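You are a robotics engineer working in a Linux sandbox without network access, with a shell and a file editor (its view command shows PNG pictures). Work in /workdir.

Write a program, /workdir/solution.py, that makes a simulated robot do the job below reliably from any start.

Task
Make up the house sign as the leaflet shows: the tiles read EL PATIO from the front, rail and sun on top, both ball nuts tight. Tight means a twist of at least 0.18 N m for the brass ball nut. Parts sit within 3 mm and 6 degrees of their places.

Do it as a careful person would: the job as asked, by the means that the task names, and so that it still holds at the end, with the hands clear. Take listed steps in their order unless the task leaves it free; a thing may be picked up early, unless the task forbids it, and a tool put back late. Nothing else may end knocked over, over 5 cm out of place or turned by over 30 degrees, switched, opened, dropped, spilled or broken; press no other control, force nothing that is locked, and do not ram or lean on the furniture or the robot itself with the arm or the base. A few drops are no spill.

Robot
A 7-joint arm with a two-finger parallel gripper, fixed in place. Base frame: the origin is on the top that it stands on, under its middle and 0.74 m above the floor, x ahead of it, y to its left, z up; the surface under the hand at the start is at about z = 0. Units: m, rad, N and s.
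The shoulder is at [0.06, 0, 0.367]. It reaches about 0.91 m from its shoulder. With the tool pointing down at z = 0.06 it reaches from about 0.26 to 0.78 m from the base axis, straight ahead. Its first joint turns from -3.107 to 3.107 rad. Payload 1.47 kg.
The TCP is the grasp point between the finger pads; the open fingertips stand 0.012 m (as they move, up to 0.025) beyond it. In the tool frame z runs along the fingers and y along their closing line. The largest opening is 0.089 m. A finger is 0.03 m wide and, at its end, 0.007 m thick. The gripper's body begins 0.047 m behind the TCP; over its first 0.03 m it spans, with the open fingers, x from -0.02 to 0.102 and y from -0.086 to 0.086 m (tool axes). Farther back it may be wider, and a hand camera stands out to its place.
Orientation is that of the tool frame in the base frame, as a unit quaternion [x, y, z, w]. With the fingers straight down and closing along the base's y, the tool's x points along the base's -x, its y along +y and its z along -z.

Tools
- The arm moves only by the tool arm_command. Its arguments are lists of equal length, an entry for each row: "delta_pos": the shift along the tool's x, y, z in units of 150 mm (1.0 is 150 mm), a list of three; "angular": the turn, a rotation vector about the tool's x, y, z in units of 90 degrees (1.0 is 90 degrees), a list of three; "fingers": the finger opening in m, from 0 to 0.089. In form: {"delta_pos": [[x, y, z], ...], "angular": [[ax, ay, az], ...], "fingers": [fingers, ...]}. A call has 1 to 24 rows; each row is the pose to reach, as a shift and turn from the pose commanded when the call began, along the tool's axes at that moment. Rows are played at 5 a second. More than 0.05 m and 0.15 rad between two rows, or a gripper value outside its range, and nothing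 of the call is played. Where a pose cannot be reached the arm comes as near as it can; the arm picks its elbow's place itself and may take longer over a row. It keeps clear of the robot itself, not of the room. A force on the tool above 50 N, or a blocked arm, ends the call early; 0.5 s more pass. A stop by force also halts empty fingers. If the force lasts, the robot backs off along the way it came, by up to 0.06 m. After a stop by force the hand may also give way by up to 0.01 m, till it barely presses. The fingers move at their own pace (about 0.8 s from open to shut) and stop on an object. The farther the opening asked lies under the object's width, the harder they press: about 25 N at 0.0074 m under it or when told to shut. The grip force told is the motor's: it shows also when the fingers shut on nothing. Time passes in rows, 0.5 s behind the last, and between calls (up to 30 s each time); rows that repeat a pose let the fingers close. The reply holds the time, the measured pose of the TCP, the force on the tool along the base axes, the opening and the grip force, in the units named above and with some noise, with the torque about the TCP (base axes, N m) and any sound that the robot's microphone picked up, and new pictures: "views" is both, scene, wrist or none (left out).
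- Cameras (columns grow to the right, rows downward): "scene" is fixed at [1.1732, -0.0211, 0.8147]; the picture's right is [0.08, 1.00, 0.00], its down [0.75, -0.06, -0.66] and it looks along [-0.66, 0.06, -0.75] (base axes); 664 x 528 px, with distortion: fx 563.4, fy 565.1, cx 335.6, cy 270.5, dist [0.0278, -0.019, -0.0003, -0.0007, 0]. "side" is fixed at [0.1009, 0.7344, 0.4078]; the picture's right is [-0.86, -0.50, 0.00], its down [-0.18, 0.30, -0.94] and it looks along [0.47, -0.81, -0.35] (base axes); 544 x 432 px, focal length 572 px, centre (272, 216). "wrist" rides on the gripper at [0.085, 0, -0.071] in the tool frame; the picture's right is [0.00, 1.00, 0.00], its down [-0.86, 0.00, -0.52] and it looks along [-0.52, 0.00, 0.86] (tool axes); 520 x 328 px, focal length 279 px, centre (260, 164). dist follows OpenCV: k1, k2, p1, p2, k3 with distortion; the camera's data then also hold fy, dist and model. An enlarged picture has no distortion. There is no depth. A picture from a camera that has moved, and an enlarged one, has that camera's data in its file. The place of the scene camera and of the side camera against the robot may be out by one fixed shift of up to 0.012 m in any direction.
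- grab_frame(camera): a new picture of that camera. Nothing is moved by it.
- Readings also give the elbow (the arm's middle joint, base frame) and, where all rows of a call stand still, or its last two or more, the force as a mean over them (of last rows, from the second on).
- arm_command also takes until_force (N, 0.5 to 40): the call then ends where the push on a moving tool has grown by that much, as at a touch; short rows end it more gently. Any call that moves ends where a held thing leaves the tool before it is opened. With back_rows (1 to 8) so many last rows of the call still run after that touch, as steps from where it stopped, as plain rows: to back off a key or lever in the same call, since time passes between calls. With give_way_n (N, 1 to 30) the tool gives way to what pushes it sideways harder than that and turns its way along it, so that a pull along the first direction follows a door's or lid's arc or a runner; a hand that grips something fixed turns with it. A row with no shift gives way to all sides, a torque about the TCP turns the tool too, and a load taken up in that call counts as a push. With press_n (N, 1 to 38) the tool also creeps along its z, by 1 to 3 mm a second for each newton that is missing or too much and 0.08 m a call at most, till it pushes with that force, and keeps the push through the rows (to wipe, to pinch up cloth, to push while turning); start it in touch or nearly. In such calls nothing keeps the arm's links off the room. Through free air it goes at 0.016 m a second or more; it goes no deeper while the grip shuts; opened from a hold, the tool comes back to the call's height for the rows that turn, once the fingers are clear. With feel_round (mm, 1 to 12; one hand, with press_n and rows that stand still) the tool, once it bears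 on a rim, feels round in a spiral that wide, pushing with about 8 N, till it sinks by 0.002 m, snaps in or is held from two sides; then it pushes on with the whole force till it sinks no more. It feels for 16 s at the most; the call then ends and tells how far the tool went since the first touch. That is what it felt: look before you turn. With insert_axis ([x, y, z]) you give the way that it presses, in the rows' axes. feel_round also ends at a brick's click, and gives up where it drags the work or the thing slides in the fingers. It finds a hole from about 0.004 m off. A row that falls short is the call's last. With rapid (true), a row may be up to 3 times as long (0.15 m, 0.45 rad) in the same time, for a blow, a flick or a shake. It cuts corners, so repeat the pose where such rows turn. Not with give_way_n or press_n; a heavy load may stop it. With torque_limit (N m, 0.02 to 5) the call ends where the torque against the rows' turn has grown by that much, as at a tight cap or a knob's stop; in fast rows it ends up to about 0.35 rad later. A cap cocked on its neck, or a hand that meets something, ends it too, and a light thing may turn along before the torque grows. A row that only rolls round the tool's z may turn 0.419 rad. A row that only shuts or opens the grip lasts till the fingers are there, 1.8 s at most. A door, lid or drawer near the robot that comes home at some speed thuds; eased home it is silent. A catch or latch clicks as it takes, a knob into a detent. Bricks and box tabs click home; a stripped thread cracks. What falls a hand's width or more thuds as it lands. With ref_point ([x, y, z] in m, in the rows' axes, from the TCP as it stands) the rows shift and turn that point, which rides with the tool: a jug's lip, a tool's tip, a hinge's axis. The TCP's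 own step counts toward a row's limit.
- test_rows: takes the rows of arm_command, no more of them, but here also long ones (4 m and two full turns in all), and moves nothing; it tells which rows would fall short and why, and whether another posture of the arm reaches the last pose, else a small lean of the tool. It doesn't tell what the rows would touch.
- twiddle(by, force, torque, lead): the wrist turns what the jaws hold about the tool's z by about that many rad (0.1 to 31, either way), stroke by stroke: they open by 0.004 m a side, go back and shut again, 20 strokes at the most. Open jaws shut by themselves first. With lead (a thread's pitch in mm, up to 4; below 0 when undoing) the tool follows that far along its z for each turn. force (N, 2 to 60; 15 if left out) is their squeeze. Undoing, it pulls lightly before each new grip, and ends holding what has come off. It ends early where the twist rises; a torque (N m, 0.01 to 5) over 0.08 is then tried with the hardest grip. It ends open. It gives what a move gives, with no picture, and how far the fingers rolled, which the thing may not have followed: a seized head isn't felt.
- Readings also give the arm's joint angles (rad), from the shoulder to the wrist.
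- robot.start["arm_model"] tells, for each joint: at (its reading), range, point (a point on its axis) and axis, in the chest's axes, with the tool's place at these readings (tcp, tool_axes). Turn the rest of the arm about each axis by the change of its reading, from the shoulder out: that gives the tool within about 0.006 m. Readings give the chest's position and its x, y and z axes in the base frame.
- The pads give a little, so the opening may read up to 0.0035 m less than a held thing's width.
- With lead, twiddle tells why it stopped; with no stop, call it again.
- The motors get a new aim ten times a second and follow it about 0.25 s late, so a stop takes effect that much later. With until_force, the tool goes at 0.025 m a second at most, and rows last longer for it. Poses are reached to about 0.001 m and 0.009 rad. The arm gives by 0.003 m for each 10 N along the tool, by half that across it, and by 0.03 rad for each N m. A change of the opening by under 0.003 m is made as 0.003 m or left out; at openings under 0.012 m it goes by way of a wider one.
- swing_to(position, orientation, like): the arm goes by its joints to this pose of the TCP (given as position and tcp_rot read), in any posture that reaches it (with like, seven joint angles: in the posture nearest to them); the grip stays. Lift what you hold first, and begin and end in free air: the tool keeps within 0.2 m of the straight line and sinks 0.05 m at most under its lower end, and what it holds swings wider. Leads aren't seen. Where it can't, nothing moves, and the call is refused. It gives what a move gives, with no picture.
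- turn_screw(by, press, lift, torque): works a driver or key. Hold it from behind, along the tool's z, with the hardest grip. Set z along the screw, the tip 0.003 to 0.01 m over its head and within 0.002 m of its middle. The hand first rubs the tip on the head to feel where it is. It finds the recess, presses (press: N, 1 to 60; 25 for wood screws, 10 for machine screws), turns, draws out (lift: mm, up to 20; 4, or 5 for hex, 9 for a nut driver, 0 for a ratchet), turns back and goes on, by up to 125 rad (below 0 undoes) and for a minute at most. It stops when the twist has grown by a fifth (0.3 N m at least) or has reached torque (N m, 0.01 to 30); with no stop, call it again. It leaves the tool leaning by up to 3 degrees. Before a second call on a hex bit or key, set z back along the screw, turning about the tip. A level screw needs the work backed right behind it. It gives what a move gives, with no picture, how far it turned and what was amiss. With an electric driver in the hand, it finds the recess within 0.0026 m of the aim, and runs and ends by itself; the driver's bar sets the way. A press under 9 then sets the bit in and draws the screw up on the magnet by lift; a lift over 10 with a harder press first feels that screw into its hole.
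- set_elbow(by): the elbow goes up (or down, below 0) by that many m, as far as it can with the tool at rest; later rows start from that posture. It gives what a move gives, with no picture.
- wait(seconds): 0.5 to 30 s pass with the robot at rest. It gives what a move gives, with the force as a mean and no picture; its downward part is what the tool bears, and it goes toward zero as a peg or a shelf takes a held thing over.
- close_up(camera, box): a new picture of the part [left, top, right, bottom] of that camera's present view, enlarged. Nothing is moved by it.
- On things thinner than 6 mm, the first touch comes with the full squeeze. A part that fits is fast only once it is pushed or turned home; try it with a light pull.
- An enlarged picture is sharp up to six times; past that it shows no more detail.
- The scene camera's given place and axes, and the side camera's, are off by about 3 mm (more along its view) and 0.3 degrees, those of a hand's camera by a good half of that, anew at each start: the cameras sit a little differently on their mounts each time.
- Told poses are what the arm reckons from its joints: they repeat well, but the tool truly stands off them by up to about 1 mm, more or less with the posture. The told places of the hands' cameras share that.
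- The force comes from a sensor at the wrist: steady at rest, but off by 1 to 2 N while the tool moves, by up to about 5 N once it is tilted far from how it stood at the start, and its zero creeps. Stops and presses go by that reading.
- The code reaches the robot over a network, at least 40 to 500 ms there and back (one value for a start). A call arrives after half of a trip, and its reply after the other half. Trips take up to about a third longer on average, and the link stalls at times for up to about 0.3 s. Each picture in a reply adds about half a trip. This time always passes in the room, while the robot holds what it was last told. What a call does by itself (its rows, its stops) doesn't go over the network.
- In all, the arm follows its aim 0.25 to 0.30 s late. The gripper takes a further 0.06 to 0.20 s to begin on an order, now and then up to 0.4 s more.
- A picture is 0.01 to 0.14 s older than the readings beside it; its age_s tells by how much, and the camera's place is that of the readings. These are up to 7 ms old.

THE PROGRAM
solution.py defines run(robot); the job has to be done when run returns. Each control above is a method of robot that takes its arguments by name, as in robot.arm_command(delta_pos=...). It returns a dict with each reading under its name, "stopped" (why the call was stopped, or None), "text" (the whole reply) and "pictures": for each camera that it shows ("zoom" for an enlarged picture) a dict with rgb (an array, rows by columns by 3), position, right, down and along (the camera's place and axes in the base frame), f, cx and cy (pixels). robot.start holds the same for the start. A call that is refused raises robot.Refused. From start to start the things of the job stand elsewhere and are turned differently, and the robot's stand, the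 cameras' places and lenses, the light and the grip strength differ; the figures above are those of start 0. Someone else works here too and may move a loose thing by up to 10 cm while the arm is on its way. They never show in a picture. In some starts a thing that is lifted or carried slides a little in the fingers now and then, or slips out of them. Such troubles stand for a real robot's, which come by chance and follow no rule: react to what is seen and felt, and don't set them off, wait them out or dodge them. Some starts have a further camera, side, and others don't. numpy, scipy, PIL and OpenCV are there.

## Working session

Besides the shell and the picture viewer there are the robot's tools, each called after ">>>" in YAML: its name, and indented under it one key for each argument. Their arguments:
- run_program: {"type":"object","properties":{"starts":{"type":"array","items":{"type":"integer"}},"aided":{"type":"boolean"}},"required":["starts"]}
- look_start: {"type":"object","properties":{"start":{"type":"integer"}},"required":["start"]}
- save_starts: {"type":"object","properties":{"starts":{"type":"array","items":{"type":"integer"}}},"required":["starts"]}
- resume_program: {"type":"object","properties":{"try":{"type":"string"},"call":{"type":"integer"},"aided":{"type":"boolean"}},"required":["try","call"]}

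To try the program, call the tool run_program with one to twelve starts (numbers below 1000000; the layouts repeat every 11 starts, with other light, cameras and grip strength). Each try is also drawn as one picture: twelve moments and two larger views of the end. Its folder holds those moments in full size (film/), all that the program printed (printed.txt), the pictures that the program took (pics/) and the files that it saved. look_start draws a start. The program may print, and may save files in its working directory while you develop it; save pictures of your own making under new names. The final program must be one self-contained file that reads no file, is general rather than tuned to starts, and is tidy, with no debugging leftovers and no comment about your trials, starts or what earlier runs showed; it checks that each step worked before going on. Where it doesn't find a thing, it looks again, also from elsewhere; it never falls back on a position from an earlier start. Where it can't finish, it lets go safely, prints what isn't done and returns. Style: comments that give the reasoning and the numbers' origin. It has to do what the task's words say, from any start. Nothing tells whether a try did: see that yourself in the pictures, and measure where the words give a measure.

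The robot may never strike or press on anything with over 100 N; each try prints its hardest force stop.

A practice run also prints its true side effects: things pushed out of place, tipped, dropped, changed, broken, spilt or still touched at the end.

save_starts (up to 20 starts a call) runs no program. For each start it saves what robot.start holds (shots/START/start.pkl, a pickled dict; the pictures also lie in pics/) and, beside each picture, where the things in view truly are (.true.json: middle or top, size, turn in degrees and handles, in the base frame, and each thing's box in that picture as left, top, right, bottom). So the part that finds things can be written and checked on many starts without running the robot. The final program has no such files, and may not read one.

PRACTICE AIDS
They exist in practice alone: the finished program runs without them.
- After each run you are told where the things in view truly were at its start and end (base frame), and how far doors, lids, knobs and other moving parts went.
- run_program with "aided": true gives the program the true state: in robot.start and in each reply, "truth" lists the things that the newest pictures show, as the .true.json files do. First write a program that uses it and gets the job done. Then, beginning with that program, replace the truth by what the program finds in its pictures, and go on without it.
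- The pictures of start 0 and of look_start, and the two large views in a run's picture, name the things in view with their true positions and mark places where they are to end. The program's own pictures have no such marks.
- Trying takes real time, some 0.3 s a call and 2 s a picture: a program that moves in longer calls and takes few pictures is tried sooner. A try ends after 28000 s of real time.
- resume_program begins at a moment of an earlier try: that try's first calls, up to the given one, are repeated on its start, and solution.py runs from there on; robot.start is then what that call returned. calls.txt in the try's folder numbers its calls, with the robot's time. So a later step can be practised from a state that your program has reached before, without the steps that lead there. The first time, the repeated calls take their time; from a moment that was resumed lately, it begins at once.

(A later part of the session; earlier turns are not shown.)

View /workdir/pics/m1.png

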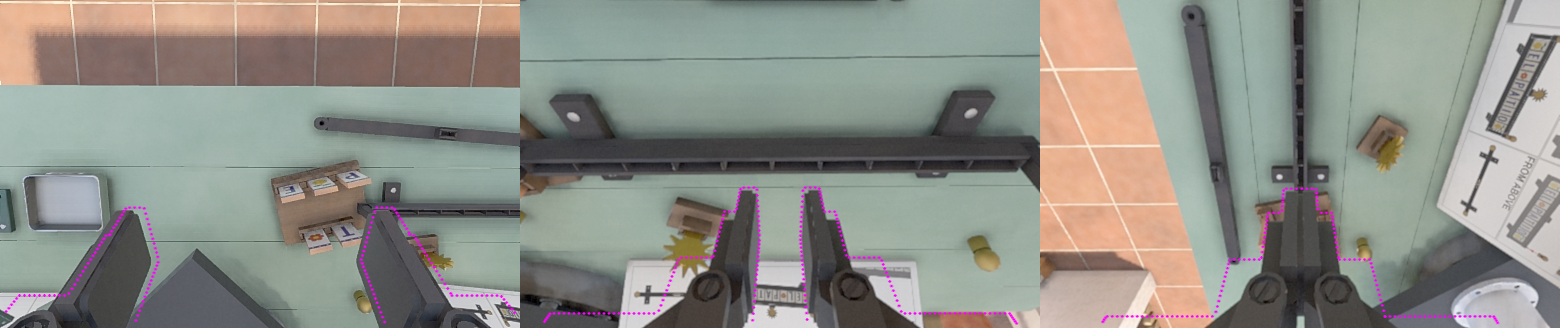

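```bash
cd /workdir && ls -la . src runs shots | head -100
```

```text
.:
total 72
drwxr-xr-x  7 agent agent 4096 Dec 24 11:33 .
drwxr-xr-x 22 root  root  4096 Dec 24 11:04 ..
-rw-r--r--  1 agent agent 1916 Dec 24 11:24 cstat.py
-rw-r--r--  1 agent agent 2474 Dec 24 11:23 dev.py
-rw-r--r--  1 agent agent 1322 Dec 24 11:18 kin.py
-rw-r--r--  1 agent agent 2223 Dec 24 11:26 m_all.py
-rw-r--r--  1 agent agent 1304 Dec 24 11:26 m_frame.py
-rw-r--r--  1 agent agent 2128 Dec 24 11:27 m_orth.py
-rw-r--r--  1 agent agent  528 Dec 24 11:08 mont.py
drwxr-xr-x  2 agent agent 4096 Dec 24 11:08 pics
drwxr-xr-x 13 agent agent 4096 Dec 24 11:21 runs
drwxr-xr-x 13 agent agent 4096 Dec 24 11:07 shots
-rw-r--r--  1 agent agent 4053 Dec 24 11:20 solution.py
drwxr-xr-x  2 agent agent 4096 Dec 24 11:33 src
drwxr-xr-x  3 agent agent 4096 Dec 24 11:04 start0
-rw-r--r--  1 agent agent 2409 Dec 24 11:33 t_search.py
-rw-r--r--  1 agent agent 2203 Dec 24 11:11 xlib.py

runs:
total 52
drwxr-xr-x 13 agent agent 4096 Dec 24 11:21 .
drwxr-xr-x  7 agent agent 4096 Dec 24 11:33 ..
drwxr-xr-x  4 agent agent 4096 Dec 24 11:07 002_start0
drwxr-xr-x  3 agent agent 4096 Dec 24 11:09 003_start3
drwxr-xr-x  4 agent agent 4096 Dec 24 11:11 004_start0
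drwxr-xr-x  4 agent agent 4096 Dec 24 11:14 005_start0
drwxr-xr-x  4 agent agent 4096 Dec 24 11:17 006_start0
drwxr-xr-x  4 agent agent 4096 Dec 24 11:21 007_start0
drwxr-xr-x  4 agent agent 4096 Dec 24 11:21 007_start1
drwxr-xr-x  4 agent agent 4096 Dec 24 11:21 007_start2
drwxr-xr-x  4 agent agent 4096 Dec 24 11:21 007_start3
drwxr-xr-x  4 agent agent 4096 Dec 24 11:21 007_start4
drwxr-xr-x  4 agent agent 4096 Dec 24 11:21 007_start5

shots:
total 52
drwxr-xr-x 13 agent agent 4096 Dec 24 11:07 .
drwxr-xr-x  7 agent agent 4096 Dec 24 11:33 ..
drwxr-xr-x  3 agent agent 4096 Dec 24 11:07 0
drwxr-xr-x  3 agent agent 4096 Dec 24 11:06 1
drwxr-xr-x  3 agent agent 4096 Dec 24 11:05 10
drwxr-xr-x  3 agent agent 4096 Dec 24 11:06 2
drwxr-xr-x  3 agent agent 4096 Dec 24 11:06 3
drwxr-xr-x  3 agent agent 4096 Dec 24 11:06 4
drwxr-xr-x  3 agent agent 4096 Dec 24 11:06 5
drwxr-xr-x  3 agent agent 4096 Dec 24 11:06 6
drwxr-xr-x  3 agent agent 4096 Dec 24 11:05 7
drwxr-xr-x  3 agent agent 4096 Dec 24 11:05 8
drwxr-xr-x  3 agent agent 4096 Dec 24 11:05 9

src:
total 44
drwxr-xr-x 2 agent agent 4096 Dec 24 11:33 .
drwxr-xr-x 7 agent agent 4096 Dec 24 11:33 ..
-rw-r--r-- 1 agent agent 2217 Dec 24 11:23 a_head.py
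-rw-r--r-- 1 agent agent 7320 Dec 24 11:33 b_shapes.py
-rw-r--r-- 1 agent agent  852 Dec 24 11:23 b_shapes0.py
-rw-r--r-- 1 agent agent 4912 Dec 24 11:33 c_search.py
-rw-r--r-- 1 agent agent 9659 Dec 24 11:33 c_vision.py
```

```bash
cd /workdir && cat src/a_head.py src/b_shapes.py
```

```text
"""Make up the house sign: ten tiles, the top rail, two ball nuts and the sun.

The hand camera finds every part by fitting the outline of a simple solid model to
its pictures. Each part is looked at again just before it is gripped, measured once
more in the fingers, and set down by touch. Lengths are in m, angles in rad.
"""
import cv2
import numpy as np
from scipy.optimize import linear_sum_assignment
from scipy.spatial.transform import Rotation

UP = np.array([0.0, 0.0, 1.0])
DEG = np.pi / 180


class Trouble(Exception):
    """A step did not work; the text says which."""


# --------------------------------------------------------------------------------------
# Poses, as 4 x 4 matrices
# --------------------------------------------------------------------------------------

def shift(x=0.0, y=0.0, z=0.0):
    pose = np.eye(4)
    pose[:3, 3] = x, y, z
    return pose


def turn(x=0.0, y=0.0, z=0.0):
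    """The turn by a rotation vector."""
    pose = np.eye(4)
    pose[:3, :3] = cv2.Rodrigues(np.array([x, y, z], float))[0]
    return pose


def inverse(pose):
    back = np.eye(4)
    back[:3, :3] = pose[:3, :3].T
    back[:3, 3] = -pose[:3, :3].T @ pose[:3, 3]
    return back


def carry(pose, points):
    return np.asarray(points, float) @ pose[:3, :3].T + pose[:3, 3]


def rotation_vector(pose):
    return Rotation.from_matrix(pose[:3, :3]).as_rotvec()


def heading(pose):
    return np.arctan2(pose[1, 0], pose[0, 0])


def wrapped(angle):
    return (angle + np.pi) % (2 * np.pi) - np.pi


def on_table(x, y, yaw=0.0):
    return shift(x, y) @ turn(z=yaw)


def raised(pose, height):
    return shift(z=height) @ pose


def pointing_down(yaw, lean=0.0):
    """The tool with its x (the camera's side) toward yaw; a lean swings the fingers that way."""
    return turn(z=yaw) @ turn(x=np.pi) @ turn(y=lean)


def between(first, last, share):
    pose = first @ turn(*share * rotation_vector(inverse(first) @ last))
    pose[:3, 3] = first[:3, 3] + share * (last[:3, 3] - first[:3, 3])
    return pose


def gap(first, last):
    """Distance and angle between two poses."""
    step = inverse(first) @ last
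    return np.linalg.norm(step[:3, 3]), np.linalg.norm(rotation_vector(step))


# --------------------------------------------------------------------------------------
# Shapes. A solid is the convex hull of its vertices; a shape is a list of solids about the
# middle of the thing's underside, x along the lettering and y toward the back.
# The sizes were measured on enlarged pictures of the parts.
# --------------------------------------------------------------------------------------

def box(x, y, z):
    """Corners of a box; each argument is a range, or half a width about zero."""
    ranges = [(-side, side) if np.isscalar(side) else sorted(side) for side in (x, y, z)]
    return np.array(np.meshgrid(*ranges, indexing="ij"), float).reshape(3, -1).T


def about(middle, half):
    return middle - half, middle + half


def cylinder(radius, z, x=0.0):
    angles = np.arange(32) * np.pi / 16
    return np.array([[x + radius * np.cos(a), radius * np.sin(a), height]
                     for height in z for a in angles])


def ball(radius, z):
    heights = np.linspace(-1, 1, 500)
    angles = np.arange(500) * 2.39996          # the golden angle spreads the points evenly
    rings = np.sqrt(1 - heights ** 2)
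    return radius * np.column_stack([rings * np.cos(angles), rings * np.sin(angles), heights]) + z * UP


def placed(pose, solids):
    return [carry(pose, solid) for solid in solids]


TILE_WIDTH, TILE_THICKNESS, TILE_HEIGHT = 0.035, 0.008, 0.075
TILE = [box(TILE_WIDTH / 2, TILE_THICKNESS / 2, (0, TILE_HEIGHT))]

POSTS = (-0.204, 0.204)
POST_TOP, STUD_TOP = 0.089, 0.122
POCKET_DEPTH = 0.014       # of the frame's pockets, the stands' slots and the sun's socket alike
POCKETS = [shift((place - 4.5) * 0.0382, 0, 0.022) for place in range(10)]
FRAME = [box(0.2118, 0.0096, (0.012, 0.022)), box(0.195, 0.0096, (0.022, 0.036))]
FRAME += [box(about(x, 0.0137), 0.0447, (0, 0.012)) for x in (-0.150, 0.150)]
FRAME += [box(about(x, 0.0068), 0.0068, (0.022, POST_TOP)) for x in POSTS]
FRAME += [cylinder(0.0028, (POST_TOP, 0.105), x) for x in POSTS]
THREADS = [cylinder(0.003, (0.105, STUD_TOP), x) for x in POSTS]

SLOTS = [shift(x, -0.045, 0.012) for x in (-0.05, 0, 0.05)]
SLOTS += [shift(x, 0.045, 0.012) for x in (-0.025, 0.025)]
TILE_STAND = [box(0.078, 0.063, (0, 0.012)), box(0.074, about(-0.045, 0.0096), (0.012, 0.026)),
              box(0.049, about(0.045, 0.0096), (0.012, 0.026))]

RAIL_WIDTH, RAIL_HEIGHT = 0.022, 0.018
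SOCKET = shift(z=RAIL_HEIGHT)
RAIL = [box(0.194, RAIL_WIDTH / 2, (0, RAIL_HEIGHT)), box(0.0145, 0.0076, (RAIL_HEIGHT, 0.032))]
RAIL += [cylinder(RAIL_WIDTH / 2, (0, RAIL_HEIGHT), x) for x in POSTS]

BALL_RADIUS, BALL_MIDDLE = 0.014, 0.029
NUT = [ball(BALL_RADIUS, BALL_MIDDLE), cylinder(0.0108, (0, 0.016))]

SUN_THICKNESS, SUN_MIDDLE = 0.006, 0.036
SUN_SLOT = shift(z=0.012)
SUN_STAND = [box(0.030, 0.025, (0, 0.012)), box(0.0166, 0.0096, (0.012, 0.026))]
SUN_RAY = np.vstack([box(0.0035, 0.0022, (0.014, 0.014)), box(0.001, 0.0022, (0.027, 0.027))])
SUN = [box(0.010, SUN_THICKNESS / 2, (0, 0.024)),
       carry(shift(z=SUN_MIDDLE) @ turn(x=np.pi / 2), cylinder(0.015, about(0, SUN_THICKNESS / 2)))]
SUN += [carry(shift(z=SUN_MIDDLE) @ turn(y=step * 30 * DEG), SUN_RAY) for step in range(-4, 5)]

# The leaflet is a board that leans back on a prop; for clearance it is taken as stairs.
LEAFLET_FOOT, LEAFLET_TOP, LEAFLET_HEIGHT = -0.0965, 0.038, 0.265
LEAFLET_BOARD = [np.vstack([box(0.21, about(LEAFLET_FOOT, 0.001), (0, 0)),
                            box(0.21, about(LEAFLET_TOP, 0.001), (LEAFLET_HEIGHT, LEAFLET_HEIGHT))])]
LEAFLET = [box(0.215, (LEAFLET_FOOT + (LEAFLET_TOP - LEAFLET_FOOT) * step / 12, 0.1),
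               (0, LEAFLET_HEIGHT * (step + 1) / 12)) for step in range(12)]

# The robot's own plinth, its foot, its column and the mast beside it, in the base frame.
PLINTH = [box((-0.16, 0.148), (-0.13, 0.21), (0.068, 0.10)), box(0.11, 0.11, (0, 0.07)),
          box(about(0.06, 0.062), 0.062, (0.10, 0.42)), box((-0.10, 0.02), (0.10, 0.20), (0.10, 0.9))]

FULLY_OPEN = 0.089


def finger_tip(opening):
    """How far the tips stand beyond the TCP: they swing on 55 mm links, from 12 to 25 mm."""
    return np.sqrt(0.055 ** 2 - (opening / 2 - 0.009) ** 2) - 0.030


def finger_shape(opening):
    """Pads, their backings, knuckles and links, in the tool frame."""
    half, tip = opening / 2, finger_tip(opening)
    parts = [box(0.015, (half, half + 0.0068), (tip - 0.040, tip)),
             box(0.0078, (half + 0.0068, half + 0.0132), (tip - 0.040, tip - 0.007)),
             box(0.014, (half + 0.003, half + 0.022), (tip - 0.055, tip - 0.036)),
             box(0.014, (0.008, min(half + 0.05, 0.086)), (-0.075, tip - 0.054))]
    return parts + [part * [1, -1, 1] for part in parts]


# The gripper's body in three widths, the box on its back, the camera and its bracket.
HAND = [box(0.026, 0.053, (-0.085, -0.047)), box(0.034, 0.053, (-0.125, -0.085)),
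        box(0.041, 0.058, (-0.19, -0.125)), box((-0.06, -0.03), 0.018, (-0.125, -0.075)),
        box((0.068, 0.108), 0.017, (-0.10, -0.056)), box((0.035, 0.08), 0.008, (-0.13, -0.085))]
CAMERA_ON_TOOL = np.array([[0, -0.8551, -0.5185, 0.085], [1, 0, 0, 0],
                           [0, -0.5185, 0.8551, -0.071], [0, 0, 0, 1]])
CAMERA_FOCAL, CAMERA_HALF_SIZE = 279.2, np.array([260.0, 164.0])


def spheres(shape, largest=0.012):
    """Rows of x, y, z and radius for spheres that fill the boxes round a shape's solids."""
    rows = []
    for solid in shape:
        low, high = solid.min(axis=0), solid.max(axis=0)
        radius = min(largest, (high - low).min() / 2)
        counts = np.ceil((high - low - 2 * radius) / (1.3 * radius) - 1e-6).astype(int) + 1
        lines = map(np.linspace, low + radius, high - radius, counts)
        rows.append(np.array(np.meshgrid(*lines, radius)).reshape(4, -1).T)
    return np.vstack(rows)


class Thing:
    """Something on the table. A tile or the sun in its holder follows that holder's pose."""

    def __init__(self, name, shape, pose, holder=None):
        self.name, self.shape = name, shape
        self.seat(holder, pose)
        low, high = (np.array([end(solid, axis=0) for solid in shape]) for end in (np.min, np.max))
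        self.middles, self.halves = (low + high) / 2, (high - low) / 2

    def seat(self, holder, place):
        self.holder, self.place = holder, place

    @property
    def pose(self):
        return self.holder.pose @ self.place if self.holder else self.place

    @property
    def position(self):
        return self.pose[:3, 3]

    @property
    def solids(self):
        return placed(self.pose, self.shape)

    def distances(self, points):
        """From each point to the nearest of the boxes round the solids; negative inside."""
        local = np.abs(carry(inverse(self.pose), points)[:, None] - self.middles) - self.halves
        return (np.linalg.norm(np.maximum(local, 0), axis=2) + np.minimum(local.max(axis=2), 0)).min(axis=1)


def solids_of(things):
    return [solid for thing in things for solid in thing.solids]


def clearance(balls, things):
    """The least gap between spheres and the things or the table."""
    gaps = [balls[:, 2]] + [thing.distances(balls[:, :3]) for thing in things]
    return (np.min(gaps, axis=0) - balls[:, 3]).min()


def moved_spheres(pose, balls):
    return np.column_stack([carry(pose, balls[:, :3]), balls[:, 3]])
```

```bash
cd /workdir && cat src/c_vision.py src/c_search.py
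```

```text
# --------------------------------------------------------------------------------------
# Pictures and outline fitting
# --------------------------------------------------------------------------------------

# Colours are taken relative to the table's green in the same picture, which removes
# exposure and colour cast. So measured, (red, green, blue) is about (1, 1, 1) for the
# table, (0.4, 0.33, 0.4) for black iron, (0.9, 0.55, 0.5) for wood, (1.5, 0.9, 0.8) for
# the tiles' bare clay and (1.0, 0.7, 0.4) for brass. Each material below is a map from 0
# to 1, with its ramp set between the material and what may lie beside it.

def relative_colour(rgb):
    colour = cv2.GaussianBlur(rgb.astype(np.float32) + 1, (0, 0), 0.8)
    coarse = cv2.blur(colour, (7, 7))[::4, ::4].reshape(-1, 3)
    coarse = coarse[coarse[:, 1] > 0.6 * np.median(coarse[:, 1])]
    greenness = np.log(coarse[:, 1] / np.maximum(coarse[:, 0], 0.9 * coarse[:, 2]))
    table = coarse[greenness > np.percentile(greenness, 93) - 0.07]
    return colour / np.median(table, axis=0)


def ramp(value, nothing, full):
    return np.clip((value - nothing) / (full - nothing), 0, 1)


def sombre(red, green, blue):
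    """Iron, wood, clay or brass against the table, even where the table lies in shadow."""
    return ramp(2.5 * green - 1.5 * np.maximum(red, blue), 0.95, 0.22)


def iron(red, green, blue):
    return ramp(green, 0.62, 0.42) * ramp((red + blue) / green, 2.1, 2.25) * ramp(red / blue, 1.5, 1.25)


def not_table(red, green, blue):
    return ramp(np.maximum(red, blue) - green, 0.06, 0.22)


def brass(red, green, blue):
    return ramp(blue / green, 0.80, 0.66) * ramp(red / green, 1.1, 1.25)


def wood(red, green, blue):
    """Wood and clay, which differ only in brightness."""
    return ramp(red / green, 1.25, 1.45) * ramp(blue / green, 0.66, 0.78) * ramp(blue / green, 1.1, 1.0)


def clay(red, green, blue):
    return ramp(2 * red - green, 1.3, 1.8)


def paper(red, green, blue):
    return ramp(np.minimum(red, blue) / green, 1.02, 1.07) * ramp(green, 0.6, 0.8)


WEAKEST_EDGE = 0.2        # step in a material's map over four pixels


class View:
    """An undistorted picture and its camera; x runs right, y down and z along the view."""

    def __init__(self, picture, correction=np.eye(4), tool=None, opening=None):
        self.rgb = picture["rgb"]
        self.colour = relative_colour(self.rgb)
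        self.f = picture["f"]
        self.middle = np.array([picture["cx"], picture["cy"]]) - 0.5    # in array indices
        self.size = np.array(self.rgb.shape[1::-1])
        self.told = shift(*picture["position"])
        axes = np.column_stack([picture["right"], picture["down"], picture["along"]])
        self.told[:3, :3] = Rotation.from_matrix(axes).as_matrix()
        self.pose = self.told @ correction
        self.tool = tool
        self.hidden = [] if tool is None else placed(tool, finger_shape(opening))

    def project(self, points, pose=None):
        """Pixels and depths of points."""
        pose = self.pose if pose is None else pose
        local = (points - pose[:3, 3]) @ pose[:3, :3]
        depth = np.maximum(local[..., 2], 0.004)
        return self.middle + self.f * local[..., :2] / depth[..., None], depth

    def map(self, material):
        return material(*cv2.split(self.colour))

    def shows(self, pixels, border=2):
        return np.all((pixels >= border) & (pixels <= self.size - 1 - border), axis=-1)

    def hull(self, solid):
        """Indices and pixels of a solid's outline, and the outward normals of its sides."""
        pixels = self.project(solid)[0]
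        index = cv2.convexHull(pixels.astype(np.float32), returnPoints=False)[:, 0]
        corners = pixels[index]
        sides = np.roll(corners, -1, axis=0) - corners
        normals = sides[:, ::-1] * [1, -1] / (np.linalg.norm(sides, axis=1)[:, None] + 1e-9)
        return index, corners, normals

    def cover(self, solids):
        """Mask of the pixels that the solids cover."""
        mask = np.zeros(self.rgb.shape[:2], np.uint8)
        for solid in solids:
            corners = np.clip(self.hull(solid)[1], -2e4, 2e4)
            cv2.fillConvexPoly(mask, np.round(corners * 8).astype(np.int32), 1, shift=3)
        return mask


def sample(image, pixels):
    """Bilinear values of an image at a grid of pixels."""
    pixels = pixels.astype(np.float32)
    return cv2.remap(image, pixels[..., 0], pixels[..., 1], cv2.INTER_LINEAR,
                     borderMode=cv2.BORDER_REPLICATE)


def within(hull, pixels, margin=0.0):
    _, corners, normals = hull
    return (pixels @ normals.T - np.sum(corners * normals, axis=1)).max(axis=1) < margin


def outline(view, solids, blockers, spacing=5):
    """Points on the joint outline of convex solids, leaving out what blockers overlap.

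    A point is given by two vertices and its share of the way between them, so that it
    moves with the model. Returns these, and the point's outward normal in the picture.
    """
    hulls = [view.hull(solid) for solid in solids]
    others = [view.hull(solid) for solid in list(blockers) + view.hidden]
    found, offset = [], 0
    for solid, hull in zip(solids, hulls):
        index, corners, normals = hull
        after = np.roll(index, -1)
        lengths = np.linalg.norm(np.roll(corners, -1, axis=0) - corners, axis=1)
        ends = np.cumsum(lengths)
        way = np.arange(spacing / 2, min(ends[-1], 2e4), spacing)
        side = np.searchsorted(ends, way)
        share = 1 - (ends[side] - way) / lengths[side]
        points = solid[index[side]] * (1 - share[:, None]) + solid[after[side]] * share[:, None]
        pixels = view.project(points)[0]
        free = view.shows(pixels, 4)
        for other in hulls:
            if other is not hull:
                free &= ~within(other, pixels + 2 * normals[side])
        for other in others:
            free &= ~within(other, pixels, 4)
        found.append(np.column_stack([index[side] + offset, after[side] + offset, share,
                                      normals[side]])[free])
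        offset += len(solid)
    found = np.vstack(found)
    return found[:, 0].astype(int), found[:, 1].astype(int), found[:, 2:3], found[:, 3:]


def nearest_edges(image, pixels, normals, reach):
    """How many pixels along each normal the image falls most steeply, and by how much."""
    half = int(np.ceil(reach.max())) + 4
    steps = np.arange(-half, half + 1)
    profiles = sample(image, pixels[:, None] + steps[None, :, None] * normals[:, None])
    fall = profiles[:, :-4] - profiles[:, 4:]
    steps = steps[2:-2]
    liking = fall * np.exp(-0.5 * (steps / reach[:, None]) ** 2) * (np.abs(steps) <= reach[:, None])
    liking = liking[:, 1:-1] * (fall[:, 1:-1] >= np.maximum(fall[:, :-2], fall[:, 2:]))
    rows, best = np.arange(len(fall)), np.argmax(liking, axis=1) + 1
    before, peak, after = (fall[rows, best + k] for k in (-1, 0, 1))
    bend = np.minimum(before + after - 2 * peak, -1e-6)      # a parabola finds the peak between pixels
    return steps[best] + np.clip(0.5 * (before - after) / bend, -1, 1), peak * (liking.max(axis=1) > 0)


def fit_outline(views, model, leeway, material, reach, blockers=(), camera=None):
    """Fit a model's outline to the edges in the views, searching ever more narrowly.

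    model(values, view) gives the solids; the values start at zero and are expected within
    their leeway. camera(values, view) may give the camera's pose. Returns the values and
    the share of the outline that then lies on an edge.
    """
    leeway = np.array(leeway, float)
    values = np.zeros(len(leeway))
    images = [cv2.GaussianBlur(view.map(material), (0, 0), 1.2) for view in views]

    def pixels_of(trial, view, first, second, share):
        vertices = np.vstack(model(trial, view))
        points = vertices[first] * (1 - share) + vertices[second] * share
        return view.project(points, camera(trial, view) if camera else None)

    agreement = 0.0
    for width in np.geomspace(reach, 0.0008, 7):
        misses, slopes, scales, total = [], [], [], 0
        for view, image in zip(views, images):
            if camera:
                view.pose = camera(values, view)
            *points, normals = outline(view, model(values, view), blockers)
            if len(normals) == 0:
                continue
            pixels, depth = pixels_of(values, view, *points)
            size = depth / view.f
            miss, strength = nearest_edges(image, pixels, normals, np.clip(width / size, 2.5, 90))
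            good = strength > WEAKEST_EDGE
            slope = [np.sum((pixels_of(values + step, view, *points)[0] - pixels) * normals, axis=1)
                     for step in np.diag(leeway * 1e-3)]
            misses.append((miss * size)[good])
            slopes.append((np.array(slope).T * size[:, None] * 1e3)[good])
            scales.append(np.maximum(size, width / 3)[good])
            total += len(good)
        if sum(map(len, misses)) < 12:
            return values, 0.0
        miss, slope, scale = np.concatenate(misses), np.vstack(slopes), np.concatenate(scales)
        step = np.zeros(len(values))
        for _ in range(8):       # least squares with Cauchy weights, so that stray edges count little
            weight = 1 / (scale ** 2 + (miss - slope @ step) ** 2)
            weighted = slope.T * weight
            step = np.linalg.solve(weighted @ slope + np.eye(len(step)),
                                   weighted @ miss - values / leeway)
        values = values + step * leeway
        agreement = np.sum(np.abs(miss - slope @ step) < scale + 0.0003) / total
    return values, agreement


# --------------------------------------------------------------------------------------
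# Coarse search: a thing's plan is slid and turned over level slices of the pictures
# --------------------------------------------------------------------------------------

CELL = 0.003


def flanks(x, y):
    """A rectangle (ranges or half widths, as for box) and its mirror images in x and y."""
    return [box(x, y, 0) * [sx, sy, 1] for sx in (-1, 1) for sy in (-1, 1)]


def surround(x, y, near=0.010, far=0.022):
    return flanks((x + near, x + far), y + far) + flanks(x + far, (y + near, y + far))


def tile_tops(sign):
    return [carry(slot, box(0.015, 0.004, 0)) * [1, sign, 1] for slot in SLOTS]


# A plan is a list of layers: material, height, weight, and where that material should be
# (or, with a negative weight, should not be). A perfect match scores about 1.
FRAME_PLAN = [(iron, 0.025, 0.5, flanks(0.205, 0.008)),
              (iron, 0.010, 0.5, flanks(about(0.15, 0.012), (0.02, 0.042))),
              (iron, 0.010, -0.7, flanks(0.12, (0.03, 0.05)))]
RAIL_PLAN = [(iron, 0.012, 1.0, flanks(0.213, 0.009)), (iron, 0.012, -0.7, flanks(0.2, (0.022, 0.035))),
             (iron, 0.012, -0.2, flanks((0.22, 0.245), 0.009))]
EMPTY_STAND_PLAN = [(wood, 0.010, 1.0, flanks(0.076, 0.060)), (wood, 0.010, -1.0, surround(0.078, 0.063))]
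TILE_STAND_PLAN = EMPTY_STAND_PLAN + [(clay, 0.087, 0.4, tile_tops(1)), (clay, 0.087, -0.4, tile_tops(-1))]
SUN_PLAN = [(wood, 0.010, 0.6, flanks(0.028, 0.023)), (wood, 0.010, -0.6, surround(0.030, 0.025)),
            (brass, 0.048, 0.6, flanks(0.022, 0.003)), (brass, 0.048, -0.4, flanks(0.02, (0.010, 0.018)))]
NUT_PLAN = [(brass, BALL_MIDDLE, 1.0, flanks(0.008, 0.008)),
            (brass, BALL_MIDDLE, -1.0, surround(0.012, 0.012)),
            (wood, BALL_MIDDLE, -0.5, surround(0.012, 0.012))]
LEAFLET_PLAN = [(paper, 0.0, 0.4, [box(0.2, (LEAFLET_FOOT + 0.003, LEAFLET_FOOT + 0.03), 0)]),
                (paper, 0.0, -0.4, [box(0.2, (LEAFLET_FOOT - 0.03, LEAFLET_FOOT - 0.003), 0)]),
                (paper, LEAFLET_HEIGHT / 2, 0.6, [box(0.205, (-0.06, 0.0), 0)]),
                (paper, LEAFLET_HEIGHT / 2, -0.6, flanks((0.215, 0.24), 0.04))]


def search(views, plan, region, yaws, known=(), count=1):
    """The best places for a plan in a region (x and y ranges), as scores and poses.

    What the known solids or the fingers cover in a picture is left out of it.
    """
    half = int(max(np.linalg.norm(patch[:, :2], axis=1).max()
                   for layer in plan for patch in layer[3]) / CELL) + 2
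    xs, ys = (np.arange(low - half * CELL, high + half * CELL, CELL) for low, high in region)
    grid = np.stack(np.meshgrid(xs, ys, 0.0), axis=-1)[:, :, 0]
    open_parts = [1 - cv2.dilate(view.cover(list(known) + view.hidden), np.ones((3, 3))) for view in views]
    slices = {}
    for material, height, _, _ in plan:
        if (material, height) not in slices:
            total, seen = 0.0, 0.0
            for view, open_part in zip(views, open_parts):
                pixels = view.project(grid + height * UP)[0]
                usable = sample(open_part, pixels) * view.shows(pixels)
                total, seen = total + usable * sample(view.map(material), pixels), seen + usable
            slices[material, height] = (total / np.maximum(seen, 1)).astype(np.float32)

    best = np.full((len(ys) - 2 * half, len(xs) - 2 * half), -np.inf)
    best_yaw = np.zeros(best.shape)
    for yaw in yaws:
        kernels = dict.fromkeys(slices, 0.0)
        for material, height, weight, patches in plan:
            mask = np.zeros((2 * half + 1, 2 * half + 1), np.uint8)
            for patch in placed(turn(z=yaw), patches):
                corners = cv2.convexHull(np.round((patch[:, :2] / CELL + half) * 16).astype(np.int32))
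                cv2.fillConvexPoly(mask, corners, 1, shift=4)
            kernels[material, height] += weight * mask / mask.sum()
        score = sum(cv2.matchTemplate(slices[key], kernel.astype(np.float32), cv2.TM_CCORR)
                    for key, kernel in kernels.items())
        best_yaw[score > best] = yaw
        best = np.maximum(best, score)

    found = []
    for _ in range(count):
        row, column = np.unravel_index(np.argmax(best), best.shape)
        found.append((best[row, column], on_table(xs[column + half], ys[row + half], best_yaw[row, column])))
        cv2.circle(best, (int(column), int(row)), half, -1, thickness=-1)
    return found


def fit_on_table(views, shape, pose, material, reach, blockers=(), turning=0.1):
    """Refine where a thing stands; returns its pose and the outline's agreement."""
    def moved(values):
        return pose @ on_table(*values)

    values, agreement = fit_outline(views, lambda values, _: placed(moved(values), shape),
                                    [reach, reach, turning], material, reach, blockers)
    return moved(values), agreement
```

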